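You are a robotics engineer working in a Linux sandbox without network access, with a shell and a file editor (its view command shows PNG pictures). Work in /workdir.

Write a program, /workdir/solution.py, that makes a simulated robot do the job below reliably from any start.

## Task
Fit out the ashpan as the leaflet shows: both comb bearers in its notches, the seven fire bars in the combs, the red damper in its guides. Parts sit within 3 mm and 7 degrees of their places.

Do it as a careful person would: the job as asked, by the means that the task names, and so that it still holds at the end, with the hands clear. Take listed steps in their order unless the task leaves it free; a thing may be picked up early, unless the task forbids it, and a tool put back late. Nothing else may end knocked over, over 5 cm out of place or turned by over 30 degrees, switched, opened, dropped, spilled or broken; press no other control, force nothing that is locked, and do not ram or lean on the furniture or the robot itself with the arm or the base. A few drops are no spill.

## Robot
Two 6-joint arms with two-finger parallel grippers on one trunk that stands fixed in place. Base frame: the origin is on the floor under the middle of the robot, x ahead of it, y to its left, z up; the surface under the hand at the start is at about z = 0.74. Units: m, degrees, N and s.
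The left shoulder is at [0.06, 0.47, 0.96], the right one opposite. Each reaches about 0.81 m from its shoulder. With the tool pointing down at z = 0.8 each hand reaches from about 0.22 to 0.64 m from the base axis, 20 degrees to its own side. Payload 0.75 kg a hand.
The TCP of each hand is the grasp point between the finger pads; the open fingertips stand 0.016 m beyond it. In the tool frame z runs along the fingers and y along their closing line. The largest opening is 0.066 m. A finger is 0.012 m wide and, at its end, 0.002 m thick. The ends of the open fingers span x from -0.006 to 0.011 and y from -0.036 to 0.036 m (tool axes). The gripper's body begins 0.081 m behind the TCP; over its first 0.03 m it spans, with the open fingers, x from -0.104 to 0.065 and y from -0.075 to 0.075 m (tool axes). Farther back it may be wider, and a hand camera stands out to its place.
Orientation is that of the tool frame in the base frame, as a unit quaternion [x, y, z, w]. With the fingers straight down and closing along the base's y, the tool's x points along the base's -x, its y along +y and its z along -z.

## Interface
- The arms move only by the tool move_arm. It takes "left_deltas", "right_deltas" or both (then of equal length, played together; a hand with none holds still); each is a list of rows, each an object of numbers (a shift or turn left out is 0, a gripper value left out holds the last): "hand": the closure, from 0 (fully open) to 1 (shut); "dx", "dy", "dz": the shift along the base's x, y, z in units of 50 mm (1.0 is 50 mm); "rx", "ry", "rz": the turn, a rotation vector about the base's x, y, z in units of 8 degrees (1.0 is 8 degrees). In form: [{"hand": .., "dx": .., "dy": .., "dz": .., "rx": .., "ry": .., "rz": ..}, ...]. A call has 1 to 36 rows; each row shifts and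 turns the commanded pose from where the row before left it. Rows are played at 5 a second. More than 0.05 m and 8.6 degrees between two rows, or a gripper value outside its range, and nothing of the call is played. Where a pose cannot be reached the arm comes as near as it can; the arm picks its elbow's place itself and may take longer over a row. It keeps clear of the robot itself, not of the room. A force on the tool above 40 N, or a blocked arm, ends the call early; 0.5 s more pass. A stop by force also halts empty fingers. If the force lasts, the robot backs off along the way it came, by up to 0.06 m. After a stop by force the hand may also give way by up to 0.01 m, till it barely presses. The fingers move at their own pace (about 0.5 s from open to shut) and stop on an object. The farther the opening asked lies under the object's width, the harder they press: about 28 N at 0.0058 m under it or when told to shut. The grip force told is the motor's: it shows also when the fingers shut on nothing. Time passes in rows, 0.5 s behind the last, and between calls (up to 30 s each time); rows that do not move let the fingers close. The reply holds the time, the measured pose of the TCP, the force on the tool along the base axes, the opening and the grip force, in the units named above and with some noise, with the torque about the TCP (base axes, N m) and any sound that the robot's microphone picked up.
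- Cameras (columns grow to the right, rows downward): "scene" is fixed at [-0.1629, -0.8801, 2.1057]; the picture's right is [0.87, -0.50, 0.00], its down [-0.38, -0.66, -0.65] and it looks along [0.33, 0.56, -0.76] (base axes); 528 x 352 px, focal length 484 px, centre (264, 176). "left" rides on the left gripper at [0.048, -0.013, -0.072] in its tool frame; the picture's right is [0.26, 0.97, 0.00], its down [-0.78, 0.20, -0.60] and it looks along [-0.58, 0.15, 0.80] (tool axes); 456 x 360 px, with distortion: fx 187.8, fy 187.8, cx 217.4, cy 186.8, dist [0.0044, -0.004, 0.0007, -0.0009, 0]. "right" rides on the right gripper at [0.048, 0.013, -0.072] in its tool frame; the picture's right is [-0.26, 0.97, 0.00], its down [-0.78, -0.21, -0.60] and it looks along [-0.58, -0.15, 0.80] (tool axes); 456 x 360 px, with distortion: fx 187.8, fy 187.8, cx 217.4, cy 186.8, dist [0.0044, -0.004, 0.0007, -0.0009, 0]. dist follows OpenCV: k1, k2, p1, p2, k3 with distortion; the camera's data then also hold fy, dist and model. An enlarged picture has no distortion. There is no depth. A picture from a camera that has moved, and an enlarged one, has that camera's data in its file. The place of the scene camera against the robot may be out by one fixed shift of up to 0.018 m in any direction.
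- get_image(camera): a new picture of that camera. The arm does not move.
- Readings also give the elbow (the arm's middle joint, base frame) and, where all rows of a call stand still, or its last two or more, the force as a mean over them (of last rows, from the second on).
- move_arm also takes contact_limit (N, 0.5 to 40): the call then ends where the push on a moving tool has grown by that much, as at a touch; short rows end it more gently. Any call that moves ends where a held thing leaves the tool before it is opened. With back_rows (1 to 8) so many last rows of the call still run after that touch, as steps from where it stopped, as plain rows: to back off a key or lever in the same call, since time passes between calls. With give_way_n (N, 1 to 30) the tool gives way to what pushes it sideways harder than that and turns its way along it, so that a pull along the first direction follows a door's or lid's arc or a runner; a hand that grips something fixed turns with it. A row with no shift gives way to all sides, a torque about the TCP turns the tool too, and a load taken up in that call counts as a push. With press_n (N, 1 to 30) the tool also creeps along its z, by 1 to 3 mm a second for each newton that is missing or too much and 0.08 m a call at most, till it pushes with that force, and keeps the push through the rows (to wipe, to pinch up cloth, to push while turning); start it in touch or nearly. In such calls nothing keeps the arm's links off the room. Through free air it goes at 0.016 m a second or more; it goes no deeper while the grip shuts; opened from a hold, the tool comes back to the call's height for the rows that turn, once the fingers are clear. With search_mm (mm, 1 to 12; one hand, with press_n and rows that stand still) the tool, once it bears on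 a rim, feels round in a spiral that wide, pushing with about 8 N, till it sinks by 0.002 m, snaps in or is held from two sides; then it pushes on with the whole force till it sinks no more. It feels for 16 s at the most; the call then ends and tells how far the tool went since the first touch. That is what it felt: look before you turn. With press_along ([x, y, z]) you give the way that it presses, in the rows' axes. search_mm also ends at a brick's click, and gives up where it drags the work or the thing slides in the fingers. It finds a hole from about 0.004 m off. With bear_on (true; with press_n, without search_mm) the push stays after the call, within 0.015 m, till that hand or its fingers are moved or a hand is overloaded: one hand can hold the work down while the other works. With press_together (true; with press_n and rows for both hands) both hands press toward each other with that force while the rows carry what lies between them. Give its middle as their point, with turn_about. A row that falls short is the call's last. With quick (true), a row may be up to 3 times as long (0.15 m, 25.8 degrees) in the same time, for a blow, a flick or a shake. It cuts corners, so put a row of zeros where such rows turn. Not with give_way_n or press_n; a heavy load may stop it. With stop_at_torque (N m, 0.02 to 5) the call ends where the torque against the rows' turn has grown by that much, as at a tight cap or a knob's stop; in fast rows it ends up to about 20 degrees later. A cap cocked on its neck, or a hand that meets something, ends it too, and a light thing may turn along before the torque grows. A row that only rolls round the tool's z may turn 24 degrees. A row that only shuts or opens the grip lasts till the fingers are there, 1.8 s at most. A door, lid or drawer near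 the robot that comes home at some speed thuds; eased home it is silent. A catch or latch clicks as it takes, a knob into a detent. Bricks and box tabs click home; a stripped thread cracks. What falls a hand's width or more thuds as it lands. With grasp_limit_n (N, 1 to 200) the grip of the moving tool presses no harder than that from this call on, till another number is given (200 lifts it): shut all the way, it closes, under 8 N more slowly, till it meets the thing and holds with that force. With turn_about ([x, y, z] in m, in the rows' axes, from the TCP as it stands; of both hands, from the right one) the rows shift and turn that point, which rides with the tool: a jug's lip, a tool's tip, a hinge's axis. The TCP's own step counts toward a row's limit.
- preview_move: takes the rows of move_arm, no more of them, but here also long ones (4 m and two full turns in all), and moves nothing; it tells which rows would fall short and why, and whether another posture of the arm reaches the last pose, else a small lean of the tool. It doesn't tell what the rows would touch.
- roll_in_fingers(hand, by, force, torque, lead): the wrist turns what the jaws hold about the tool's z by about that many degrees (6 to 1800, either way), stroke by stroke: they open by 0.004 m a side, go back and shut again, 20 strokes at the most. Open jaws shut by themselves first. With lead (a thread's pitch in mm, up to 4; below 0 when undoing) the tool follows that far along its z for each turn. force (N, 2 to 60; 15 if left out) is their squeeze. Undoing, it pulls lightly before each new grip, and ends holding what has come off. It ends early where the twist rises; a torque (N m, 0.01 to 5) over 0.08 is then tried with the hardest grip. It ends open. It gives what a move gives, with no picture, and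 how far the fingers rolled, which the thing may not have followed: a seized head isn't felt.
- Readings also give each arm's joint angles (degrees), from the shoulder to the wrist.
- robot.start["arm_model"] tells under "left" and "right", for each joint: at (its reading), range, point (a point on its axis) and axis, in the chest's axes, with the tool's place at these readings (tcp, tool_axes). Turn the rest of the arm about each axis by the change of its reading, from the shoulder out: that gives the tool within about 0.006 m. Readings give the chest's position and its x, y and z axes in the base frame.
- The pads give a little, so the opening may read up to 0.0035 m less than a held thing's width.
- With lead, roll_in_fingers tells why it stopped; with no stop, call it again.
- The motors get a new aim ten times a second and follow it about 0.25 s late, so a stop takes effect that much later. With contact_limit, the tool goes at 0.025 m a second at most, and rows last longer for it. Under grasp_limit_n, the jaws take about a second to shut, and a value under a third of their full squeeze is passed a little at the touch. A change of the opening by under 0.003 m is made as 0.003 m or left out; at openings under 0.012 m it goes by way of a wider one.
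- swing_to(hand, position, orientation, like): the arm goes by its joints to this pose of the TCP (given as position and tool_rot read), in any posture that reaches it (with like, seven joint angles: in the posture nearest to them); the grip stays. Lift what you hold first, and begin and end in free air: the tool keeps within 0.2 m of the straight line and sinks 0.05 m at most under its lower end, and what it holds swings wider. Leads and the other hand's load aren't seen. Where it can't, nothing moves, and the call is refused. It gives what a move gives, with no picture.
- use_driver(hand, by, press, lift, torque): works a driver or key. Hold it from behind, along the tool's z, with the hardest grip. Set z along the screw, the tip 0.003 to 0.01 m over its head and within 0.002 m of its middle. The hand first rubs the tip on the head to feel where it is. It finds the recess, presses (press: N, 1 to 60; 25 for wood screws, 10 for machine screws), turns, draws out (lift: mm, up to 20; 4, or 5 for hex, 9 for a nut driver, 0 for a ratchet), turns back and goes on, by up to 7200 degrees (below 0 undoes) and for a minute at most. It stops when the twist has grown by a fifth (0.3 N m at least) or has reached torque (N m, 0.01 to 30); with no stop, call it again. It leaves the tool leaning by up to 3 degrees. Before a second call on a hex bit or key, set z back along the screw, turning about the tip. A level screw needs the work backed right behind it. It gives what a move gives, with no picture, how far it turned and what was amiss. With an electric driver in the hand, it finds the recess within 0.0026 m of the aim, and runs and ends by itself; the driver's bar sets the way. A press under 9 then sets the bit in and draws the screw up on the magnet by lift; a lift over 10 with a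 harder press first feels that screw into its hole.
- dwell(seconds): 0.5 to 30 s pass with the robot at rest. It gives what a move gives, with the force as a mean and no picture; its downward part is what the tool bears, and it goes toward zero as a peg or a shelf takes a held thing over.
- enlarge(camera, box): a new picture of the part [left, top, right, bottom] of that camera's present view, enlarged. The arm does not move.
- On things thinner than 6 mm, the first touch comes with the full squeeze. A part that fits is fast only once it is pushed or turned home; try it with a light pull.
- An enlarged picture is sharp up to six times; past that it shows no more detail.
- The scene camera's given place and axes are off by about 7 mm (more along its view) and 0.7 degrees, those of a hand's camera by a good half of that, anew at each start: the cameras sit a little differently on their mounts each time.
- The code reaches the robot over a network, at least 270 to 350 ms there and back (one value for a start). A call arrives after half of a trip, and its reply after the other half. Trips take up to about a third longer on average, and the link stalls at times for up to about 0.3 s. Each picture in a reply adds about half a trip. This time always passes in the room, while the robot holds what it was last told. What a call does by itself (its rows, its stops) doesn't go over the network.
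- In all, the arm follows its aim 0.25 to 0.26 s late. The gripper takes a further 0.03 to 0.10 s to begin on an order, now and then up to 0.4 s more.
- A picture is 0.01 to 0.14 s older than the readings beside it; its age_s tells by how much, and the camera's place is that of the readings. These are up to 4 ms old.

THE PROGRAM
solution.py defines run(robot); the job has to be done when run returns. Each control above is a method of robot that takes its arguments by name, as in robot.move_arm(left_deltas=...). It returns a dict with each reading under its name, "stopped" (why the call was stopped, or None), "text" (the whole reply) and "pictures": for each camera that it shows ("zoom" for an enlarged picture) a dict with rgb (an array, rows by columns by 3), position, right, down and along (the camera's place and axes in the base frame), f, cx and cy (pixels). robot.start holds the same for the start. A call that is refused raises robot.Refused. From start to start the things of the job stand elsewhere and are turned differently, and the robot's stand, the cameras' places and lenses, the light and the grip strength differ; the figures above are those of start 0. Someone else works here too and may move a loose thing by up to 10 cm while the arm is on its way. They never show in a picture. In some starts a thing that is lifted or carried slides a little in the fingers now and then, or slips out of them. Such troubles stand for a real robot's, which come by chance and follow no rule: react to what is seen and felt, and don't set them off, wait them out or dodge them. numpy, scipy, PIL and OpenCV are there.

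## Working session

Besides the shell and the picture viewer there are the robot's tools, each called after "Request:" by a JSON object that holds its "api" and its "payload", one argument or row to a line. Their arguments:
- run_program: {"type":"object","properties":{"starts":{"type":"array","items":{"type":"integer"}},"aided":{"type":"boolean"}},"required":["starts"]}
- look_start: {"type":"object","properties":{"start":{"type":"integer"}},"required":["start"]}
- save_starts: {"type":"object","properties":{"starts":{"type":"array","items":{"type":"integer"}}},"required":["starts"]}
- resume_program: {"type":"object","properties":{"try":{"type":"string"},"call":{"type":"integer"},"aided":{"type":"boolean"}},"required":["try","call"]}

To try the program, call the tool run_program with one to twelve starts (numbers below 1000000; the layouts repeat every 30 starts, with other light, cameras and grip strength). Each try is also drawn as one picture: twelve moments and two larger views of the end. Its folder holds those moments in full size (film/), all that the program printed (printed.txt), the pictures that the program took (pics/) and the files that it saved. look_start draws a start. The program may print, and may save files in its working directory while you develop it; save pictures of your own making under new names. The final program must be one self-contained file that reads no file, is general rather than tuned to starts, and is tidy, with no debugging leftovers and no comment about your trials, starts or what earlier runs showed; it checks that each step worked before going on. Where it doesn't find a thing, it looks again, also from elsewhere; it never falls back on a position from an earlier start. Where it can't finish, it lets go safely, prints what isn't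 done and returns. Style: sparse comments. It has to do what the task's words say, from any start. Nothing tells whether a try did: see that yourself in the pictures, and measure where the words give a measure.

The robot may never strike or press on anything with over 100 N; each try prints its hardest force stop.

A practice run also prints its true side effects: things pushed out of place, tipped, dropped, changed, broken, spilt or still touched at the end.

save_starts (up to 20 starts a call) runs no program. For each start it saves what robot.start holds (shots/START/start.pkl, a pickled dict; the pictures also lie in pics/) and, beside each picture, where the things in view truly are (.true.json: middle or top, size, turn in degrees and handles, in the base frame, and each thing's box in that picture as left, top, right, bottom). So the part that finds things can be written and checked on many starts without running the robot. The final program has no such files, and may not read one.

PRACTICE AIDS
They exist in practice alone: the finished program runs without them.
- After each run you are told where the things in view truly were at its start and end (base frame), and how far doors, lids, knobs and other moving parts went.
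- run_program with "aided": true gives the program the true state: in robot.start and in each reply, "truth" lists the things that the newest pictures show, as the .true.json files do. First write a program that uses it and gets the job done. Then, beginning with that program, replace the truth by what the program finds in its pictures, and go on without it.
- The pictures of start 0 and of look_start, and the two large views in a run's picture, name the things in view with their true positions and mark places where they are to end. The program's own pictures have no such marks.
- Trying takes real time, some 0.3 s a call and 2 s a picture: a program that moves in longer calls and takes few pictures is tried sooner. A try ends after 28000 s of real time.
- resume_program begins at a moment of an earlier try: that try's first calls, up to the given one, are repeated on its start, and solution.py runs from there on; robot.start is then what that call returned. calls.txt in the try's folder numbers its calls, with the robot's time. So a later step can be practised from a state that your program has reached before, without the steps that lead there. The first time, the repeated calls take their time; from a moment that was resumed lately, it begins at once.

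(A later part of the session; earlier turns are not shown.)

```bash
cd /workdir && cat lib/b_belief.py lib/c_arm.py
```

```text
# ---------------------------------------------------------------- what is known, and how well

class Belief:
    """Kalman filter over the errors of all frames, six values to a frame."""
    SIZE = 6 * 40

    def __init__(self):
        self.frames = []
        self.P = np.zeros((self.SIZE, self.SIZE))

    def update(self, A, S, H, found):
        """Take in a pose error `found` with prior covariance S, information H and Jacobian A."""
        PA = self.P @ A.T
        change = PA @ np.linalg.solve(S, found)
        self.P -= PA @ np.linalg.solve(np.eye(6) + H @ S, H) @ PA.T
        self.P = (self.P + self.P.T) / 2
        for frame in self.frames:
            frame.nudge(change[frame.slot])


class Frame:
    def __init__(self, belief, parent, local, sigma):
        self.belief, self.slot = belief, slice(6 * len(belief.frames), 6 * len(belief.frames) + 6)
        belief.frames.append(self)
        self.reset(parent, local, sigma)

    def reset(self, parent, local, sigma):
        self.parent, self.local = parent, local
        self.belief.P[self.slot] = self.belief.P[:, self.slot] = 0
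        self.loosen(sigma)

    def loosen(self, sigma, axes=np.eye(6)):
        self.belief.P[self.slot, self.slot] += (axes * sigma ** 2) @ axes.T

    def nudge(self, change):
        self.local = self.local @ pose(change[:3], change[3:])

    def pose(self):
        return self.parent.pose() @ self.local if self.parent else self.local

    def twists(self):
        return adjoint(self.pose())

    def jacobian(self):
        J = self.parent.jacobian() if self.parent else np.zeros((6, Belief.SIZE))
        J[:, self.slot] += self.twists()
        return J

    def against(self, other):
        """Jacobian of this frame's error against another frame, in its own axes."""
        return adjoint(invert(self.pose())) @ (self.jacobian() - (other.jacobian() if other else 0))

    def doubt(self, other):
        A = self.against(other)
        return np.sqrt(np.diag(A @ self.belief.P @ A.T))

    def attach(self, parent):
        """Go with another parent from now on, keeping the pose and what is known about it."""
        A = np.eye(Belief.SIZE)
        A[self.slot] = self.against(parent)
        self.belief.P = A @ self.belief.P @ A.T
        self.parent, self.local = parent, invert(parent.pose()) @ self.pose() if parent else self.pose()


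class Thing(Frame):
    def __init__(self, belief, kind):
        super().__init__(belief, None, np.eye(4), np.zeros(6))
        self.kind, self.shape = kind, SHAPES[kind]
        self.known, self.failures = False, 0

    def solid(self):
        return self.shape, self.pose()


# ---------------------------------------------------------------- pictures

class Picture:
    def __init__(self, data):
        self.f, self.centre = data['f'], np.array([data['cx'], data['cy']])
        rgb = data['rgb']
        if 'dist' in data:
            K = np.array([[self.f, 0, data['cx'] - 0.5], [0, data['fy'], data['cy'] - 0.5], [0, 0, 1]])
            maps = cv2.initUndistortRectifyMap(K, np.array(data['dist']), None, K, rgb.shape[1::-1], cv2.CV_32FC1)
            rgb = cv2.remap(rgb, *maps, cv2.INTER_CUBIC, borderMode=cv2.BORDER_REPLICATE)
        self.rgb = rgb
        self.size = np.array(rgb.shape[1::-1])
        self.smooth = cv2.GaussianBlur(rgb.astype(np.float32), (0, 0), 0.7)
        self.log = cv2.GaussianBlur(np.log(rgb.astype(np.float32) + 25), (0, 0), 0.9)
        self.free, self.clues, self.support = np.ones(rgb.shape[:2], bool), None, {}
        self.told = pose(data['position'], Rotation.from_matrix(
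            np.array([data['right'], data['down'], data['along']]).T).as_rotvec())

    def project(self, points):
        return points[..., :2] / np.maximum(points[..., 2:], MM) * self.f + self.centre

    def shows(self, points, masked=True):
        u = self.project(points)
        ok = (points[:, 2] > 0.02) & ((u > 4) & (u < self.size - 4)).all(1)
        if masked:
            ok[ok] = self.free[u[ok, 1].astype(int), u[ok, 0].astype(int)]
        return ok

    def mask(self, solids, margin):
        """Mark as hidden what these solids, given in the camera's frame, cover."""
        cover = np.zeros(self.free.shape, np.uint8)
        for shape, T in solids:
            for piece in shape.pieces:
                v = apply(T, piece)
                cuts = [a + (b - a) * (a[2] - 5 * MM) / (a[2] - b[2])
                        for a in v[v[:, 2] > 5 * MM] for b in v[v[:, 2] <= 5 * MM]]
                if (v[:, 2] > 5 * MM).any():
                    corners = self.project(np.vstack([v[v[:, 2] > 5 * MM]] + cuts))
                    cv2.fillConvexPoly(cover, cv2.convexHull(corners.astype(np.int32)), 1)
        self.free = cv2.dilate(cover, np.ones((2 * margin + 1,) * 2, np.uint8)) == 0

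    def gradients(self, image, u, normal, reach, outward):
        """Contrast across and along each edge point, at the offsets -reach..reach along its normal."""
        across = np.arange(-reach - 1, reach + 2)[None, :, None, None] * normal[:, None, None]
        along = np.array([-1.5, 0, 1.5])[:, None] * (normal[:, ::-1] * (1, -1))[:, None, None]
        at = (u[:, None, None] + across + along - 0.5).astype(np.float32)
        values = cv2.remap(image, at.reshape(len(u), -1, 2), None, cv2.INTER_LINEAR, borderMode=cv2.BORDER_REPLICATE)
        values = values.reshape(*at.shape[:3], 3)
        rise = (values[:, 2:] - values[:, :-2]).mean(2) / 2
        if outward:
            rise = np.maximum(rise, 0)
        return np.linalg.norm(rise, axis=-1), np.linalg.norm(values[:, 1:-1, 2] - values[:, 1:-1, 0], axis=-1) / 3


class Edges:
    """The edge points of some solids that a picture should show, kept in the axes of one frame."""

    def __init__(self, picture, seen_from, solids, others, outline=False):
        """solids are given in that frame, others in the camera's; seen_from is the frame's pose in the camera's."""
        self.picture, self.outline = picture, outline
        blockers = [(s, invert(T)) for s, T in others + [(s, seen_from @ T) for s, T in solids]]
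        parts = []
        for k, (shape, T) in enumerate(solids):
            P, D = apply(seen_from @ T, shape.points), shape.steps @ (seen_from @ T)[:3, :3].T
            length = np.linalg.norm(picture.project(P + D) - picture.project(P), axis=1)
            keep = np.flatnonzero(picture.shows(P, not outline) & (shape.rank < length / 2.5))
            if outline:
                keep = keep[shape.points[keep, 2] > -22 * MM]
                side = unit(np.cross(D, P))[keep] * 0.2 * MM
                own = invert(seen_from @ T)
                hits = [np.isfinite(shape.cast(own[:3, 3], (P[keep] + s * side) @ own[:3, :3].T)) for s in (1, -1)]
                D[keep[hits[1]]] *= -1
                keep = keep[hits[0] != hits[1]]
            for blocker, B in blockers:
                keep = keep[blocker.cast(B[:3, 3], P[keep] @ B[:3, :3].T) > 0.998]
            parts.append(np.c_[apply(T, shape.points[keep]), D[keep] @ seen_from[:3, :3], shape.line[keep] + 1000 * k,
                               shape.convex[keep]])
        rows = np.vstack(parts)
        self.points, self.along, self.convex = rows[:, :3], unit(rows[:, 3:6]), rows[:, 7] > 0
        self.line = np.unique(rows[:, 6], return_inverse=True)[1]
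        self.count = len(rows)

    def linearize(self, T):
        """Pixels, normals and the Jacobian of the offsets along them by the frame's error."""
        P = apply(T, self.points)
        u = self.picture.project(P)
        tangent = unit(self.picture.project(P + self.along @ T[:3, :3].T * 1e-4) - u)
        normal = tangent[:, ::-1] * (-1, 1)
        g = np.c_[normal, -(normal * P[:, :2]).sum(1) / P[:, 2]] * (self.picture.f / P[:, 2:]) @ T[:3, :3]
        return u, normal, np.c_[g, np.cross(self.points, g)]

    def search(self, T, S):
        """The error, within the covariance S, that puts most points on edges."""
        pick = RANDOM.permutation(self.count)[:400]
        u, normal, J = (a[pick] for a in self.linearize(T))
        sigma = np.percentile(np.sqrt(((J @ S) * J).sum(1)), 90)
        if sigma < 0.8:
            return np.zeros(6)
        reach = int(min(45, 3.5 * sigma + 3))
        across, along = self.picture.gradients(self.picture.log, u, normal, reach, self.outline)
        peaks = np.maximum(0, across ** 2 - 6 * along ** 2) / (across ** 2 + 0.03 ** 2)
        peaks *= across >= maximum_filter1d(across, 3, axis=1)
        L = np.linalg.cholesky(S)
        J = J @ L
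        tries = RANDOM.normal(size=(2000, 6)) * RANDOM.uniform(0.3, 1.5, (2000, 1))
        for blur in [b for b in (6, 4, 3, 2, 1.4) if b < sigma] + [1]:
            reward = np.max([np.roll(peaks, k, 1) * np.exp(-0.5 * (k / blur) ** 2)
                             for k in range(-int(2 * blur), int(2 * blur) + 1)], 0)
            reward -= reward.mean(1, keepdims=True)
            reward[:, [0, -1]] = 0
            jitter = np.linalg.cholesky(np.linalg.inv(6 * J.T @ J / len(J) / blur ** 2 + 4 * np.eye(6)))
            for _ in range(3):
                offsets = np.clip(np.rint(tries @ J.T + reach), 0, 2 * reach).astype(int)
                merit = reward[np.arange(len(J)), offsets].mean(1) - 0.003 * (tries ** 2).sum(1)
                best = tries[np.argsort(-merit)[:40]]
                tries = np.vstack([best, np.repeat(best, 10, 0) + RANDOM.normal(size=(400, 6)) @ jitter.T])
        return L @ tries[0]

    def match(self, u, normal, radius):
        """Offset of the nearest clear edge from each point, and its quality from 0 to 1."""
        reach = int(radius) + 2
        across, along = self.picture.gradients(self.picture.smooth, u, normal, reach, self.outline)
        before, mid, after = across[:, :-2], across[:, 1:-1], across[:, 2:]
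        peak = (mid >= after) & (mid > before) & (mid > 2.5 * along[:, 1:-1]) & (mid > 2.5)
        offset = np.arange(1 - reach, reach) + 0.5 * (before - after) / np.minimum(before - 2 * mid + after, -1e-6)
        quality = peak * mid / (mid + 5) * np.maximum(0, 1 - (offset / radius) ** 2) ** 2
        best = np.arange(len(u)), quality.argmax(1)
        return np.where(quality[best] > 0, offset[best], 0), quality[best]

    def crowded(self, u, normal):
        """Points with another edge so close beside them that the two blur together."""
        a, b = cKDTree(u).query_pairs(5, output_type='ndarray').T
        apart = np.abs(((u[a] - u[b]) * normal[a]).sum(1))
        close = (np.abs((normal[a] * normal[b]).sum(1)) > 0.9) & (apart > 0.3) & (apart < 3)
        return np.isin(np.arange(len(u)), np.r_[a[close], b[close]])

    def fit(self, T, S, guess=None):
        """Returns the frame's error, the information on it and how well the picture supports it."""
        if guess is None:
            found = self.search(T, S)
        else:
            found = guess + self.search(T @ pose(guess[:3], guess[3:]), np.diag(spread(3, 1.5) ** 2))
        prior = np.linalg.inv(S)
        crowded = self.crowded(*self.linearize(T)[:2])
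        for radius in (3, 2.5, 2, 1.5, 1.5):
            u, normal, J = self.linearize(T @ pose(found[:3], found[3:]))
            offset, quality = self.match(u, normal, radius)
            weight = quality * np.where(crowded, 1, 6)
            weight /= 1 + np.bincount(self.line, weight)[self.line] * np.where(crowded, 0.5, 0.15) ** 2
            H = J.T @ (J * weight[:, None])
            found = np.linalg.solve(prior + H, H @ found + J.T @ (weight * offset))
        weight = np.where(self.convex, 1, 0.2) * np.where(crowded, 0.5, 1)
        return found, H, np.average(np.minimum(1, quality / 0.4), weights=weight)


# ---------------------------------------------------------------- arms

UPPER, OFFSET, FORE, HAND = 0.3, 0.06, 0.3, 0.2
TOOL_AXES = pose((HAND, 0, 0), (0, np.pi / 2, 0))
MOUNTS = {'left': pose((0.0481, -0.0128, -0.0717), (-0.5433, -0.4187, 1.2633)),
          'right': pose((0.0481, 0.0128, -0.0717), (-0.4479, -0.5826, 1.7585))}
JOINT_AXES = (2, 1, 1, 0, 1, 0)
WIDEST = 0.066
MASSES = {'bar': 0.27, 'bearer': 0.2, 'damper': 0.1}


def joint_frames(q):
    """The frame of each joint and of the tool, from the shoulder."""
    shifts = (0, 0, 0), (0, 0, 0), (OFFSET, 0, UPPER), (0, 0, 0), (FORE, 0, 0), (0, 0, 0)
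    frames = [np.eye(4)]
    for shift, axis, angle in zip(shifts, JOINT_AXES, q - np.array([0, 0, np.pi / 2, 0, 0, 0])):
        frames.append(frames[-1] @ pose(shift, np.eye(3)[axis] * angle))
    return frames[1:] + [frames[-1] @ TOOL_AXES]


def joint_twists(frames, about):
    axes = np.array([F[:3, k] for F, k in zip(frames, JOINT_AXES)])
    return np.vstack([np.cross(axes, about - np.array([F[:3, 3] for F in frames[:6]])).T, axes.T])


def joint_angles(T):
    """Angles that put the tool at T from the shoulder, elbow up; out of reach the arm is straight."""
    W = T @ invert(TOOL_AXES)
    x, y, z = W[:3, 3]
    upper, crank = np.hypot(UPPER, OFFSET), np.arctan2(OFFSET, UPPER)
    bend = np.arccos(np.clip((x * x + y * y + z * z - upper ** 2 - FORE ** 2) / (2 * upper * FORE), -1, 1))
    lift = np.arctan2(np.hypot(x, y), z) - np.arctan2(FORE * np.sin(bend), upper + FORE * np.cos(bend))
    swing = np.arctan2(y, x)
    M = (pose(turn=(0, np.pi / 2 - lift - bend, 0)) @ pose(turn=(0, 0, -swing)) @ W)[:3, :3]
    return np.array([swing, lift - crank, bend + crank, np.arctan2(M[1, 0], -M[2, 0]),
                     np.arccos(np.clip(M[0, 0], -1, 1)), np.arctan2(M[0, 1], M[0, 2])])


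class Joints(Frame):
    """The chain from shoulder to tool; its six errors are the offsets of the joint readings."""

    def __init__(self, belief, parent):
        super().__init__(belief, parent, None, np.array([0.7, 1, 1, 2, 2.5, 2.5]) * DEG)
        self.q, self.offset = np.zeros(6), np.zeros(6)

    def nudge(self, change):
        self.offset = self.offset + change

    def frames(self, q):
        base = self.parent.pose()
        return [base @ F for F in joint_frames(q + self.offset)]

    def pose(self):
        return self.frames(self.q)[-1]

    def twists(self):
        return joint_twists(self.frames(self.q), np.zeros(3))


class Lag:
    """Learns how far each joint stays behind its command, through weight and friction."""
    BAND = np.array([0.32, 0.8, 0.42, 0.2, 0.25, 0.22]) * DEG
    GIVE = np.array([0, -0.115, -0.12, -0.8, -0.8, 0]) * DEG
    LEAST_STEP = np.array([0.06, 0.08, 0.14, 0.14, 0.16, 0.16]) * DEG

    def __init__(self):
        self.gain = np.c_[np.zeros(6), self.GIVE, self.BAND]
        self.P = np.diag(np.c_[0.3 * self.BAND, 0.2 * self.GIVE, 0.25 * self.BAND].ravel() ** 2)

    @staticmethod
    def terms(q, way, load):
        frames = joint_frames(q)
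        masses = ((2, 0.93, apply(frames[1], np.array([0.02, 0, 0.2]))), (3, 0.8, apply(frames[2], np.array([0.15, 0, 0]))),
                  (6, 1.15, apply(frames[6], np.array([-0.008, 0, -0.125]))), (6, load, frames[6][:3, 3]))
        torque = sum(-9.81 * m * joint_twists(frames, at)[2] * (np.arange(6) < n) for n, m, at in masses)
        return np.c_[np.ones(6), torque, way]

    def command(self, q, way, load):
        return q + (self.gain * self.terms(q, way, load)).sum(1)

    def learn(self, goal, reached, way, load, travel):
        frames = joint_frames(goal)
        noise = np.linalg.pinv(joint_twists(frames, frames[-1][:3, 3]) / spread(0.6, 0.2)[:, None])
        R = noise @ noise.T + np.diag(np.where(np.abs(way) < 1, DEG, 0.06 * DEG) ** 2)
        A = block_diag(*self.terms(goal, way, load))
        self.P += np.diag(np.outer(self.BAND * min(0.06, 0.02 + travel / 2), (1, 0, 0.5)).ravel() ** 2)
        K = self.P @ A.T @ np.linalg.inv(A @ self.P @ A.T + R)
        self.gain += (K @ np.clip(goal - reached, -0.7 * DEG, 0.7 * DEG)).reshape(6, 3)
        self.P -= K @ A @ self.P


class Arm:
    LOW = np.array([-100, -60, 27, -120, 15, -168]) * DEG
    HIGH = np.array([100, 66, 165, 120, 120, 168]) * DEG

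    def __init__(self, belief, start, side):
        self.side, self.sign = side, 1 if side == 'left' else -1
        self.mirror = np.array([-self.sign, 1, 1, -self.sign, 1, -self.sign])
        self.shoulder = pose(np.add(start['arm_model'][side]['point'][1], start['chest position']))
        self.joints = Joints(belief, Frame(belief, None, self.shoulder, spread(8, 0.3)))
        self.tool = Frame(belief, self.joints, np.eye(4), spread((0.5, 0.5, 1), 0.1))
        self.camera = Frame(belief, self.tool, MOUNTS[side], spread(4, 0.4))
        self.lag, self.bias = Lag(), np.zeros(3)
        self.commanded = self.held = None
        self.read(start)

    def read(self, reply):
        """Joint angles from all readings together, which is finer than any one of them."""
        q = np.delete(reply[self.side + '_joint angles'], 2) * self.mirror * DEG
        told = pose(reply[self.side + '_position'] - self.bias, Rotation.from_quat(reply[self.side + '_tool_rot']).as_rotvec())
        told, frames = invert(self.shoulder) @ told, joint_frames(q)
        J = joint_twists(frames, frames[-1][:3, 3]) / spread(0.15, 0.07)[:, None]
        miss = step_between(frames[-1], told) / spread(0.15, 0.07)
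        self.joints.q = q + np.linalg.solve(J.T @ J + np.eye(6) / (0.05 * DEG) ** 2, J.T @ miss)
        self.gap = reply[self.side + '_finger_gap']

    def read_picture(self, picture):
        told = invert(self.shoulder) @ picture.told @ invert(MOUNTS[self.side])
        self.bias += 0.2 * np.clip(self.nominal(self.joints.q)[:3, 3] - (self.shoulder @ told)[:3, 3], -MM / 2, MM / 2)
        self.joints.q = joint_angles(told)

    def nominal(self, q):
        return self.shoulder @ joint_frames(q)[-1]

    def pose_at(self, q):
        return self.joints.frames(q)[-1] @ self.tool.local

    def solve(self, T):
        return joint_angles(invert(self.joints.parent.local) @ T @ invert(self.tool.local)) - self.joints.offset

    def allows(self, q, margin=0):
        stretch = q[2] + self.joints.offset[2] > self.LOW[2] + margin
        return stretch and (q > self.LOW + margin - (0, 0, 1, 0, 0, 0)).all() and (q < self.HIGH - margin).all()

    def load(self):
        return MASSES[self.held.kind] if self.held else 0

    def solids(self, q=None, gap=None):
        frames = self.joints.frames(self.joints.q if q is None else q)
        hand = hand_solids(frames[-1] @ self.tool.local, self.gap if gap is None else gap)
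        return hand + [(FOREARM, frames[3]), (UPPER_ARM, frames[1])]

    def rows_to(self, q):
        goal = self.nominal(q)
        step = step_between(self.commanded, goal) / spread(50, 8)
        n = int(max(np.linalg.norm(step[:3]) / 0.98, np.linalg.norm(step[3:]) / 1.05)) + 1
        self.commanded = goal
        return [dict(zip(('dx', 'dy', 'dz', 'rx', 'ry', 'rz'), map(float, step / n)))] * n

    def rows(self, path, pace):
        """Rows along a path of joint angles, eased in and out, that push each joint through its friction."""
        path = np.array([self.joints.q] + list(path))
        poses = [self.nominal(q) for q in path]
        steps = np.array([step_between(A, B) for A, B in zip(poses, poses[1:])])
        cost = np.maximum(np.linalg.norm(steps[:, :3], axis=1) / pace,
                          np.linalg.norm(steps[:, 3:], axis=1) / min(7.5 * DEG, 6 * pace))
        arc = np.r_[0, np.cumsum(cost + 1e-9)]
        count = int(arc[-1]) + 2
        speed = np.minimum(1, np.minimum(np.arange(1, count + 1) / 2, (np.arange(count, 0, -1) - 0.4) / 2.6))
        marks = np.cumsum(speed) / speed.sum() * arc[-1]
        stops = np.array([np.interp(marks, arc, joint) for joint in path.T]).T
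        rows, way = [], np.zeros(6)
        for before, q in zip(np.vstack([path[:1], stops]), stops):
            way = np.clip(way + (q - before) / Lag.LEAST_STEP, -1, 1)
            rows += self.rows_to(self.lag.command(q, way, self.load()))
        self.aim = stops[-1], way, np.abs(path[-1] - path[0]).max()
        return rows + [{}]


def hand_solids(T, gap):
    return [(part[s], T @ pose((0, s * gap / 2, 0))) for part in (FINGERS, KNUCKLES) for s in (-1, 1)] + [(PALM, T)]
```

```bash
cd /workdir && cat lib/d_rig.py lib/e_route.py
```

```text
# ---------------------------------------------------------------- the robot as a whole

ENOUGH = {'pan': 0.5, 'rack': 0.4, 'bar': 0.55, 'bearer': 0.45, 'damper': 0.45}


class Rig:
    """Moves the arms and keeps the belief in line with the pictures."""
    SLACK = np.diag(spread(0.15, 0.1) ** 2)

    def __init__(self, robot):
        self.robot, self.belief = robot, Belief()
        self.arms = [Arm(self.belief, robot.start, side) for side in ('left', 'right')]
        self.things, self.backdrop = [], []

    def other(self, arm):
        return self.arms[arm is self.arms[0]]

    def read(self, reply):
        for arm in self.arms:
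            arm.read(reply)
        return reply

    def take_command(self, arm):
        """Rows count from the last command, so give one outright at the start and after a stop."""
        q = arm.lag.command(arm.joints.q, np.zeros(6), arm.load())
        T = arm.nominal(q)
        self.read(self.robot.swing_to(hand=arm.side, position=T[:3, 3].tolist(),
                                      orientation=Rotation.from_matrix(T[:3, :3]).as_quat().tolist(),
                                      like=np.insert(q * arm.mirror / DEG, 2, 0).tolist()))
        arm.commanded = T

    def play(self, rows):
        count = max(map(len, rows.values()))
        for i in range(0, count, 36):
            deltas = {arm.side + '_deltas': (r + [{}] * count)[i:min(i + 36, count)] for arm, r in rows.items()}
            stopped = self.read(self.robot.move_arm(**deltas))['stopped']
            if stopped:
                for arm in rows:
                    arm.commanded = None
                raise Setback(f'a move was stopped: {stopped}')

    def follow(self, paths, pace=0.035, free=True):
        for arm in paths:
            if arm.commanded is None:
                self.take_command(arm)
        self.play({arm: arm.rows(path, pace) for arm, path in paths.items()})
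        for arm in paths:
            goal, way, travel = arm.aim
            arm.joints.loosen(np.full(6, 0.04 * DEG * np.sqrt(travel)))
            if free:
                arm.lag.learn(goal, arm.joints.q, way, arm.load(), travel)

    def set_gap(self, arm, gap):
        self.play({arm: [{'hand': float(np.clip(1 - gap / WIDEST, 0, 1))}]})

    def snap(self, arm):
        picture = Picture(self.robot.get_image(camera=arm.side)['pictures'][arm.side])
        arm.read_picture(picture)
        picture.arm, picture.q = arm, arm.joints.q
        self.measure_fingers(picture, arm)
        own, view = arm.solids(), invert(arm.camera.pose())
        picture.mask([(s, view @ T) for s, T in own[:4] + own[5:] + self.other(arm).solids()], 4)
        return picture

    def measure_fingers(self, picture, arm):
        if arm.held is None and arm.gap > 0.02:
            seen = invert(arm.camera.local)
            edges = Edges(picture, seen, hand_solids(np.eye(4), arm.gap)[:2], [], outline=True)
            self.measure(arm.tool, arm.camera, edges, 0.6)

    def edges(self, picture, thing):
        view = invert(picture.arm.camera.pose())
        others = [(t.shape, view @ t.pose()) for t in self.things if t.known and t is not thing]
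        return Edges(picture, view @ thing.pose(), [(thing.shape, np.eye(4))], others)

    def measure(self, frame, camera, edges, enough, guess=None):
        """Fit the frame to the picture and take the result in if it is likely and has enough support."""
        A = frame.against(camera)
        S = A @ self.belief.P @ A.T + self.SLACK
        found, H, support = edges.fit(invert(camera.pose()) @ frame.pose(), S, guess)
        if support >= enough and found @ np.linalg.solve(S, found) < 60:
            self.belief.update(A, S, H, found)
        return support

    def study(self, picture, things, seen=None):
        """Measure the things in a picture, new or old; seen is a first guess at the pose in the camera's frame."""
        arm = picture.arm
        now, arm.joints.q = arm.joints.q, picture.q
        for thing in things:
            edges, guess = self.edges(picture, thing), None
            if seen is not None:
                guess = step_between(np.eye(4), invert(thing.pose()) @ arm.camera.pose() @ seen)
            if edges.count >= 25:
                picture.support[thing] = self.measure(thing, arm.camera, edges, ENOUGH[thing.kind], guess), edges.count
        arm.joints.q = now

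    # ------------------------------------------------------------ keeping clear

    def room(self, arm, q, gap=None, skip=(), limit=0.03, other=True):
        """How far the arm and its load stay from the table, the known things and, by half, the other arm."""
        solids = arm.solids(q, gap)
        if arm.held:
            solids.append((arm.held.shape, arm.pose_at(q) @ arm.held.local))
        around = [t.solid() for t in self.things if t.known and t is not arm.held and t not in skip]
        limit = clearance(solids, around, min(limit, self.open_room(solids[:5] + solids[7:])))
        return clearance(solids, self.other(arm).solids(), 2 * limit) / 2 if other and limit > 0 else limit

    def open_room(self, solids):
        """Distance to the table, to the robot's own stand and to the space behind the work, where the leaflet leans."""
        x, y, z = np.vstack([apply(T, np.vstack(shape.pieces)) for shape, T in solids]).T
        back = np.full(len(x), 0.56)
        for left, right, far in self.backdrop:
            back = np.where((y > right - 0.1) & (y < left + 0.1), np.maximum(back, far + 0.04), back)
        stand = np.maximum.reduce([x - 0.185, z - 0.865, 0.8 - z])
        return min((z - TABLE).min() + 2 * MM, (back + 0.45 * (z - TABLE) - x).min(), stand.min())

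    def route(self, arm, goal, skip=()):
        """A clear path of joint angles to the goal, or None."""
        start = arm.joints.q
        need = min(0.018, *(0.9 * self.room(arm, q, skip=skip) - 1.5 * MM for q in (start, goal)))
        moved = np.linalg.norm((arm.nominal(goal) - arm.nominal(start))[:3, 3]) / 0.015
        t = np.linspace(0, 1, int(max(6, moved, np.abs(goal - start).max() / (5 * DEG))) + 1)[1:, None]
        for back, fold in ((0, 0), (5, 1), (11, 4), (20, 13), (35, 30), (55, 50)):
            hump = np.minimum(1, 3.5 * np.minimum(t, 1 - t)) * np.array([0, -back, fold, 0, back - fold, 0]) * DEG
            path = start + t * (goal - start) + hump
            if all(self.room(arm, q, skip=skip) >= need for q in RANDOM.permutation(path)):
                return path
        return None

    def go(self, arm, goal, skip=()):
        path = self.route(arm, goal, skip)
        if path is None:
            raise Setback(f'the {arm.side} arm finds no clear way')
        self.follow({arm: path})


def facing(yaw, lean):
    """Tool orientation: the camera looks toward yaw, and a positive lean turns it further down."""
    return pose(turn=(0, 0, yaw)) @ pose(turn=(0, lean + np.pi, 0))


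def viewpoint(arm, spot, distance, yaw, lean):
    """Joint angles that show the spot in the part of the picture that the fingers leave free."""
    T = facing(yaw, lean)
    camera = T @ arm.camera.local
    T[:3, 3] = spot - apply(camera, distance * unit(np.array([0, -0.55, 1])))
    return arm.solve(T)


def straight(arm, goal):
    """Joint angles that take the tool to the pose along a straight line."""
    start = arm.tool.pose()
    step = step_between(start, goal)
    n = int(np.linalg.norm(step[:3]) / (4 * MM)) + 1
    return [arm.solve(pose(start[:3, 3] + t * step[:3], t * step[3:]) @ pose(-start[:3, 3]) @ start)
            for t in np.arange(1, n + 1) / n]
```

```bash
cd /workdir && cat lib/f_find.py lib/g_plan.py
```

```text
# ---------------------------------------------------------------- finding things

# How things rest when level: roll about the long axis in degrees, and height of the lowest point over the table in mm.
RESTS = {'pan': [(0, 0)], 'rack': [(0, 0)], 'bar': [(0, 0), (0, 10), (0, 10), (82, 0), (82, 28), (0, 34)],
         'bearer': [(0, 0), (0, 22), (90, 0), (90, 28)], 'damper': [(0, 8), (0, 8), (90, 0), (90, 8)]}
FIXTURES = 'pan', 'rack'
COARSE, FINE = 2.2, 1.1


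def poses(shifts, turns):
    T = np.tile(np.eye(4), (len(shifts), 1, 1))
    T[:, :3, :3], T[:, :3, 3] = turns, shifts
    return T


class Sketch:
    """A coarse model, quick to try at many poses: points on edges, past their ends, and inside for the colour."""

    def __init__(self, kind):
        shape, self.layer = SHAPES[kind], 12 + list(SHAPES).index(kind)
        convex = np.flatnonzero(shape.convex)
        keep = convex[np.argsort(shape.rank[convex])[:240 if kind in FIXTURES else 120]]
        points, steps = shape.points[keep], shape.steps[keep] * len(convex) / len(keep)
        eyes = 10 * unit(np.array(list(itertools.product(range(-4, 5), repeat=3))) + (0.03, 0.02, 0.01))
        visible = np.array([shape.cast(eye, points - eye) > 1 - 4e-5 for eye in eyes])
        level = np.abs(unit(steps))[:, :2 if kind in FIXTURES else 1].max(1) > 0.999
        self.lines = np.c_[points, steps][level]
        ends = level & (np.abs(points[:, 0]) > shape.high[0] - 0.02) & (kind not in FIXTURES)
        inside = RANDOM.uniform(shape.low, shape.high, (3000, 3))
        inside = inside[shape.distance(inside) < 0][:30]
        order = RANDOM.permutation(len(points) + ends.sum() + len(inside))
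        past = points[ends] + np.sign(points[ends]) * (0.024, 0, 0)
        self.points = np.vstack([points, past, inside])[order].astype(np.float32)
        self.steps = np.vstack([steps, steps[ends], 0 * inside])[order].astype(np.float32)
        self.sign = np.r_[np.ones(len(points)), np.full(len(past), -1.5), np.ones(len(inside))][order]
        self.inner = order >= len(points) + len(past)
        self.visible = np.c_[visible, visible[:, ends], np.ones((len(eyes), len(inside)), bool)][:, order]
        corners = np.vstack(shape.pieces)
        self.corners = corners[ConvexHull(corners).vertices]


SKETCHES = {kind: Sketch(kind) for kind in SHAPES}


class Clues:
    """What one picture offers to a search: straight segments, and odds for edges of each direction and for colours."""

    def __init__(self, picture):
        self.picture = picture
        self.begin([])
        gx, gy = (cv2.Sobel(picture.log, -1, *order) / 8 for order in ((1, 0), (0, 1)))
        distances = [self.distance_to_edges(gx, gy, k * np.pi / 12) for k in range(12)]
        colours = self.colour_odds()
        self.odds = {blur: np.array([self.edge_odds(d, blur) for d in distances] + colours, np.float16) for blur in (COARSE, FINE)}
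        grey = picture.log.mean(2), picture.log[..., 0] - picture.log[..., 1] + 4
        found = [cv2.createLineSegmentDetector().detect(np.clip((g - 3.2) * 100, 0, 255).astype(np.uint8))[0] for g in grey]
        ends = np.vstack([np.zeros((0, 1, 4))] + [f for f in found if f is not None]).reshape(-1, 2, 2) + 0.5
        self.segments = ends[np.linalg.norm(ends[:, 1] - ends[:, 0], axis=1) > 12]

    @staticmethod
    def distance_to_edges(gx, gy, angle):
        c, s = np.cos(angle), np.sin(angle)
        y, x = np.mgrid[-3:4, -3:4]
        kernel = np.exp(-0.5 * ((c * x + s * y) / 0.4) ** 2 - 0.5 * ((c * y - s * x) / 1.5) ** 2)
        across, along = (np.linalg.norm(cv2.filter2D(g.astype(np.float32), -1, kernel / kernel.sum()), axis=2)
                         for g in (c * gx + s * gy, c * gy - s * gx))
        ridge = across >= cv2.dilate(across, ((np.abs(c * y - s * x) < 0.5) & (np.hypot(x, y) < 1.5)).astype(np.uint8))
        edge = ridge & (across > 0.025) & (across > 3 * along)
        return cv2.distanceTransform((~edge).astype(np.uint8), cv2.DIST_L2, 3)

    @staticmethod
    def edge_odds(distance, blur):
        """How much a pixel speaks for a model edge; in clutter, where anything would match, little."""
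        near = np.exp(-0.5 * (distance / blur) ** 2)
        return np.log(0.3 + 0.7 * near / np.maximum(cv2.blur(near, (25, 25)), 0.15))

    def colour_odds(self):
        """Colours count against the bare table, which takes out the camera's cast."""
        picture = self.picture
        tone = cv2.blur(picture.log, (2, 2)) @ np.array([[1, 1, 1 / 3], [0, -1, 1 / 3], [-1, 0, 1 / 3]])
        spots = apply(invert(self.camera), np.mgrid[0.24:0.6:0.01, -0.33:0.55:0.01, TABLE:TABLE + 0.5].reshape(3, -1).T)
        u, v = picture.project(spots[picture.shows(spots)]).astype(int).T
        if len(u) < 30:
            return [np.zeros(picture.free.shape)] * len(SHAPES)
        sample = tone[v, u]
        yellow, red, light = (tone - np.median(sample[sample[:, 2] >= np.percentile(sample[:, 2], 60)], 0)).transpose(2, 0, 1)
        fits = {'pan': (yellow < -0.1) & (light < 0), 'rack': (yellow > -0.05) & (light < -0.15),
                'bar': (yellow < -0.05) & (light < 0.05) & (light > -1.5), 'damper': red > 0.1,
                'bearer': ((np.abs(yellow) > 0.04) | (np.abs(light) > 0.25)) & (red < 0.2)}
        return [np.where(fits[kind], 0.1 if kind == 'bearer' else 0.4, -1.5) for kind in SHAPES]

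    def begin(self, things):
        """Take the camera's place as it is now believed, and note what the known things cover."""
        picture = self.picture
        self.camera = picture.arm.pose_at(picture.q) @ picture.arm.camera.local
        self.depth = np.where(picture.free, np.inf, 0).astype(np.float32)
        self.depth[[0, 1, 2, -3, -2, -1]] = self.depth[:, [0, 1, 2, -3, -2, -1]] = 0
        self.explained = (~picture.free).astype(np.uint8)
        for thing in things:
            self.cover(thing)

    def rays(self, pixels):
        flat = (pixels - self.picture.centre) / self.picture.f
        return np.concatenate([flat, np.ones_like(flat[..., :1])], -1)

    def cover(self, thing):
        T = invert(thing.pose()) @ self.camera
        grid = np.mgrid[1:self.picture.size[0]:2, 1:self.picture.size[1]:2].T
        depth = thing.shape.cast(T[:3, 3], self.rays(grid).reshape(-1, 3) @ T[:3, :3].T).reshape(grid.shape[:2])
        depth = cv2.erode(np.kron(depth, np.ones((2, 2))).astype(np.float32), np.ones((3, 3), np.uint8))
        self.depth = np.minimum(self.depth, depth - 4 * MM)
        points = apply(invert(T), Edges(self.picture, invert(T), [(thing.shape, np.eye(4))], []).points)
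        for u in self.picture.project(points).astype(int).tolist():
            cv2.circle(self.explained, u, 2, 1, -1)

    def leads(self):
        """For each segment: the eye, the rays through both ends, and how much of it is not yet explained."""
        t = np.linspace(0.05, 0.95, 10)[:, None, None]
        u = np.clip((self.segments[:, 0] * t + self.segments[:, 1] * (1 - t)).astype(int), 0, self.picture.size - 1)
        fresh = 1 - self.explained[u[..., 1], u[..., 0]].mean(0)
        rays = self.rays(self.segments) @ self.camera[:3, :3].T
        weight = np.linalg.norm(self.segments[:, 1] - self.segments[:, 0], axis=1) * fresh * (fresh > 0.3)
        return np.c_[np.tile(self.camera[:3, 3], (len(rays), 1)), rays.reshape(-1, 6), weight]

    def score(self, sketch, T, blur, count=None):
        """The evidence for each pose, and the length in pixels of the edges that it rests on."""
        out, picture, inner = np.zeros((2, len(T))), self.picture, sketch.inner[:count]
        V = (invert(self.camera) @ T).astype(np.float32)
        near = (V[:, 2, 3] < 0.55) & (np.abs(V[:, :2, 3]) < V[:, 2:3, 3] * 1.25 + 0.1).all(1)
        R, shift = V[near, :3, :3], V[near, :3, 3:]
        P, D = R @ sketch.points[:count].T + shift, R @ sketch.steps[:count].T
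        z = np.maximum(P[:, 2], 0.01)
        x, y = P[:, 0] / z, P[:, 1] / z
        dx, dy = D[:, 0] - x * D[:, 2], D[:, 1] - y * D[:, 2]
        u = np.clip(x * picture.f + picture.centre[0], 0, picture.size[0] - 1).astype(int)
        v = np.clip(y * picture.f + picture.centre[1], 0, picture.size[1] - 1).astype(int)
        eye = -R.transpose(0, 2, 1) @ P
        eye = np.rint(4 * eye / np.abs(eye).max(1, keepdims=True) + 4).astype(int)
        shown = sketch.visible[eye[:, 0] * 81 + eye[:, 1] * 9 + eye[:, 2], np.arange(len(inner))] & (self.depth[v, u] > z)
        length = (np.hypot(dx, dy) + 8 * MM * inner) / np.maximum(z, 0.15) * picture.f * shown * (z > 0.03)
        layer = np.where(inner, sketch.layer, np.rint(np.arctan2(dx, -dy) / np.pi * 12).astype(int) % 12)
        out[:, near] = (length * self.odds[blur][layer, v, u]) @ sketch.sign[:count], length.sum(1)
        return out


class Finder:
    """Looks for things of a kind anywhere on the table, in several pictures at once."""

    def __init__(self, pictures, known):
        for picture in pictures:
            picture.clues = picture.clues or Clues(picture)
            picture.clues.begin(known)
        self.clues = [picture.clues for picture in pictures]

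    def add(self, thing):
        for clues in self.clues:
            clues.cover(thing)

    def evidence(self, kind, T, blur=FINE, count=None):
        return sum(clues.score(SKETCHES[kind], T, blur, count) for clues in self.clues)

    def guesses(self, kind, n, askew):
        """Poses that lay a long edge of the model along a segment; askew, the thing may lie anyhow."""
        sketch, leads = SKETCHES[kind], np.vstack([clues.leads() for clues in self.clues])
        leads = leads[(leads[:, [5, 8]] < -0.2).all(1) & (leads[:, 9] > 0)]
        if not len(leads):
            return np.zeros((0, 4, 4))
        lead, line = RANDOM.choice(leads, n, p=leads[:, 9] / leads[:, 9].sum()), RANDOM.choice(sketch.lines, n)
        odd = RANDOM.random((3, n)) < np.array([[0.2 + 0.7 * askew], [0.6 * askew], [0.5 * askew]]) * (kind not in FIXTURES)
        roll, level = RANDOM.choice(RESTS[kind], n).T
        level = np.where(odd[0], RANDOM.uniform(0, 65, n), level) * MM
        roll = np.where(odd[1], RANDOM.uniform(0, 180, n), roll) * DEG * RANDOM.choice((-1, 1), n)
        rest = Rotation.from_euler('zx', np.c_[np.arctan2(line[:, 4], line[:, 3]) + RANDOM.choice((0, np.pi), n), roll])
        corners, point = rest.as_matrix() @ sketch.corners.T, rest.apply(line[:, :3])
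        low, high = corners.min(2), corners.max(2)
        height = TABLE + level + point[:, 2] - low[:, 2]
        a, b = (lead[:, :3] + ray * ((h - lead[:, 2]) / ray[:, 2])[:, None]
                for ray, h in ((lead[:, 3:6], height), (lead[:, 6:9], height + odd[2] * RANDOM.normal(0, 0.02, n))))
        slack, way = high[:, 0] - low[:, 0] - np.linalg.norm(b - a, axis=1), unit(b - a)
        point[:, 0] = low[:, 0] + slack * np.clip(RANDOM.uniform(-0.6, 1.6, n), 0, 1)
        turn = Rotation.from_euler('yz', np.c_[-np.arcsin(way[:, 2]), np.arctan2(way[:, 1], way[:, 0])])
        T = poses(a - turn.apply(point), (turn * rest).as_matrix())
        return T[(slack > -0.02) & self.on_table(kind, T)]

    @staticmethod
    def on_table(kind, T):
        lowest = (T[:, 2, :3] @ SKETCHES[kind].corners.T).min(1) + T[:, 2, 3] - TABLE
        return (T[:, 0, 3] > 0.15) & (T[:, 0, 3] < 0.8) & (np.abs(T[:, 1, 3]) < 0.7) & (lowest > -0.004) & (lowest < 0.075)

    def candidates(self, kind, askew, extra=()):
        """The best poses, far enough apart, each improved by random steps; best first."""
        T = self.guesses(kind, 20000, askew)
        T = T[np.argsort(-self.evidence(kind, T, COARSE, 40)[0])[:1200]]
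        T = T[np.argsort(-self.evidence(kind, T, COARSE)[0])]
        picked = list(extra)
        for U in T:
            if len(picked) < 24 + len(extra) and all(np.linalg.norm((U - V)[:3, 3]) > 0.008 or
                                                     np.abs(np.abs(U) - np.abs(V)).max() > 0.3 for V in picked):
                picked.append(U)
        T, fixture = np.array(picked).reshape(-1, 4, 4), kind in FIXTURES
        sigma = np.r_[spread((3, 3, 3 * (askew or not fixture)), np.array([1.5 if fixture else 8, 1.5, 1.5]) * askew), 1.5 * DEG]
        for blur in 6 * [COARSE] + 4 * [FINE] if len(T) else ():
            steps = RANDOM.normal(size=(24 * len(T), 7)) * sigma * (RANDOM.random((24 * len(T), 7)) < 0.5) * blur / 2.5
            steps[::24] = 0
            old, wobble = np.repeat(T, 24, 0), Rotation.from_rotvec(steps[:, 3:6]).as_matrix()
            tries = poses(old[:, :3, 3] + steps[:, :3], Rotation.from_euler('z', steps[:, 6:]).as_matrix() @ old[:, :3, :3] @ wobble)
            merit = self.evidence(kind, tries, blur)[0] - 1e4 * ~(fixture | self.on_table(kind, tries))
            T = tries[merit.reshape(-1, 24).argmax(1) + 24 * np.arange(len(T))]
        return T[np.argsort(-self.evidence(kind, T)[0])]


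# ---------------------------------------------------------------- grips and seats

# For each face of a part: its roll about the long axis, where the fingertips go (y, z), the width, the offsets from the middle.
FACES = {'bar': [(0, (0, -9), 12, (0, 12, -12, 24, -24)), (82, (3.3, -14.2), 27, (0, 14, -14, 24, -24)),
                 (-82, (-3.3, -14.2), 27, (0, 14, -14, 24, -24)), (180, (0, -12), 9, (0, 14, -14))],
         'bearer': [(0, (0, -16), 8, (0, 10.5, -10.5, 21, -21)), (90, (3, -12.5), 25, (10.5, -10.5, 31.5, -31.5)),
                    (-90, (-3, -12.5), 25, (10.5, -10.5, 31.5, -31.5)), (180, (0, -10), 8, (0, 21, -21))],
         'damper': [(0, (0, -12), 3, (0, 8, -8)), (90, (1, -46), 44, (32, -32)), (-90, (-1, -46), 44, (32, -32))]}
HOVER = 0.06


class Grip:
    def __init__(self, face, offset, lean, yaw):
        roll, tip, width, _ = face
        self.roll, self.width = roll * DEG, width * MM
        self.face = pose(np.r_[0, tip] * MM, (self.roll, 0, 0))
        corner = 4.9 * MM * np.sin(abs(lean) * DEG) * (0.4 if roll == 0 else 1)
        self.local = self.face @ pose(turn=(0, 0, yaw)) @ pose((-offset * MM, 0, corner)) @ facing(0, lean * DEG) @ pose(-TIP)
        self.cost = (offset / 20) ** 2 + ((lean - 20) / 35) ** 2 + max(0, abs(lean) - 30) / 12

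    def tool(self, part_pose, height=0):
        """Tool pose on a part, or that far out from the gripped face."""
        return part_pose @ pose(self.face[:3, 2] * height) @ self.local


GRIPS = {kind: [Grip(face, offset, lean, yaw) for face in faces for offset in face[3] for yaw in (0, np.pi)
                for lean in (-40, -28, -15, 0, 15, 28, 40)] for kind, faces in FACES.items()}


class Seat:
    """A part's place in the pan, and the stops (aside, up) on the way in."""
    STOPS = {'bearer': [(0, 13)], 'bar': [(0, 12)], 'damper': [(-3, 43), (0.8, 43), (0, 30)]}

    def __init__(self, kind, name, place, yaw):
        self.kind, self.name, self.part = kind, name, None
        self.locals = [pose(np.array(place) * MM, (0, 0, yaw + flip)) for flip in (0, np.pi)]
        self.stops = [pose((0, aside * MM, up * MM)) for aside, up in self.STOPS[kind]]
        self.hover = pose((0, 0, 0.08 if kind == 'damper' else 0.05))


def leaflet_order():
    return ([Seat('bearer', f'comb bearer {i + 1}', (0, y, 54.5), 0) for i, y in enumerate((-65, 65))]
            + [Seat('bar', f'fire bar {i + 1}', (21 * (i - 3), 0, 61.8), np.pi / 2) for i in range(7)]
            + [Seat('damper', 'damper', (0, -93.3, 71.8), 0)])


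def strain(arm, *poses):
    """Cost of holding the tool at these poses; infinite where the arm can't."""
    worst = 0
    for T in poses:
        q = arm.solve(T)
        if not arm.allows(q, 2 * DEG):
            return np.inf
        worst = max(worst, 2 * np.exp(-np.minimum(q - arm.LOW, arm.HIGH - q) / (8 * DEG)).sum() + (q[3] / 1.2) ** 2)
    return worst


class Planner:
    """Chooses arms and grips that take a part to a seat, through a hand-over if need be."""

    def __init__(self, rig, pan):
        self.rig, self.pan = rig, pan

    def picks(self, part):
        T = part.pose()
        up = max(GRIPS[part.kind], key=lambda grip: (T @ grip.face)[2, 2]).roll
        costs = {(arm, grip): strain(arm, grip.tool(T), grip.tool(T, HOVER))
                 for arm in self.rig.arms for grip in GRIPS[part.kind] if grip.roll == up}
        return {key: cost + key[1].cost for key, cost in costs.items() if cost < np.inf}

    def put(self, arm, held, seat):
        """Cost and end pose in the pan, for a part that the arm holds with its tool at `held`."""
        pan = self.pan.pose()
        return min(((strain(arm, pan @ local @ held, pan @ seat.hover @ local @ held), local) for local in seat.locals),
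                   key=lambda option: option[0])

    def puts(self, seat):
        costs = {(arm, grip): self.put(arm, grip.local, seat)[0]
                 for arm in self.rig.arms for grip in GRIPS[seat.kind] if grip.roll == 0}
        return {key: cost for key, cost in costs.items() if cost < np.inf}

    def choose(self, parts, seats):
        """The part for the first seat, such that all seats are filled with the least trouble."""
        picks, puts = [self.picks(part) for part in parts], [self.puts(seat) for seat in seats]
        cost = np.array([[min([10] + [pick[key] + put[key] for key in pick if key in put]) + 10 * part.failures * (not k)
                          for part, pick in zip(parts, picks)] for k, put in enumerate(puts)])
        cost[0] -= 100
        return parts[linear_sum_assignment(cost)[1][0]]

    def opening(self, arm, grip, part):
        """The widest opening with which the fingers get down beside the part, or None."""
        for extra, need in ((12, 3), (7, 1.5), (5, 0.5)):
            gap = grip.width + extra * MM
            if all(self.rig.room(arm, arm.solve(grip.tool(part.pose(), height)), gap, [part], 5 * MM, False) > need * MM
                   for height in (0, 0.015, HOVER)):
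                return gap
        return None

    def fits(self, arm, grip, seat):
        T = self.pan.pose() @ self.put(arm, grip.local, seat)[1] @ grip.local
        return self.rig.open_room(hand_solids(T, grip.width)) > 5 * MM

    def plan(self, part, seat):
        """Returns the arm, grip and opening for the pick, and the hand-over or None."""
        picks, puts = self.picks(part), self.puts(seat)
        for arm, grip in sorted(set(picks) & set(puts), key=lambda key: picks[key] + puts[key]):
            gap = self.fits(arm, grip, seat) and self.opening(arm, grip, part)
            if gap and picks[arm, grip] + puts[arm, grip] < 10:
                return arm, grip, gap, None
        pairs = [(picks[arm, first] + puts[taker, second] + second.cost, arm, first, second)
                 for arm, first in picks for taker, second in puts if taker is not arm]
        gaps = {}
        for _, arm, first, second in sorted(pairs, key=lambda pair: pair[0]):
            if gaps.get((arm, first), True) and hands_apart(first, second) and self.fits(self.rig.other(arm), second, seat):
                gap = gaps[arm, first] = self.opening(arm, first, part)
                meeting = self.meeting(arm, first, second) if gap else None
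                if meeting is not None:
                    return arm, first, gap, (meeting, second)
        raise Setback(f'no grip takes a {part.kind} to its seat')

    def meeting(self, giver, first, second):
        """A pose of the part in the air at which both arms can have their grips on it."""
        taker, options = self.rig.other(giver), []
        for x, yaw in itertools.product((0.34, 0.4), np.arange(12) * 30 * DEG):
            T = pose((x, 0, TABLE + 0.19), (0, 0, yaw)) @ pose(turn=(-(first.roll + second.roll) / 2, 0, 0))
            options.append((strain(giver, first.tool(T), first.tool(T, HOVER))
                            + strain(taker, second.tool(T), second.tool(T, HOVER)), T))
        for cost, T in sorted(options, key=lambda option: option[0]):
            if cost < np.inf:
                one, two = (arm.solids(arm.solve(grip.tool(T)), grip.width) for arm, grip in ((giver, first), (taker, second)))
                if clearance(one[4:], two[4:], 0.03) > 0.025 and self.rig.open_room(one[:5] + two[:5]) > 0.02:
                    return T
        return None


def hands_apart(first, second):
    if np.linalg.norm((first.local - second.local)[:3, 3]) < 0.03:
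        return False
    return all(clearance(hand_solids(first.tool(np.eye(4), a), first.width + 0.012),
                         hand_solids(second.tool(np.eye(4), b), second.width + 0.012), 0.02) > 0.015
               for a, b in ((0, 0), (0, 0.03), (0.03, 0)))
```

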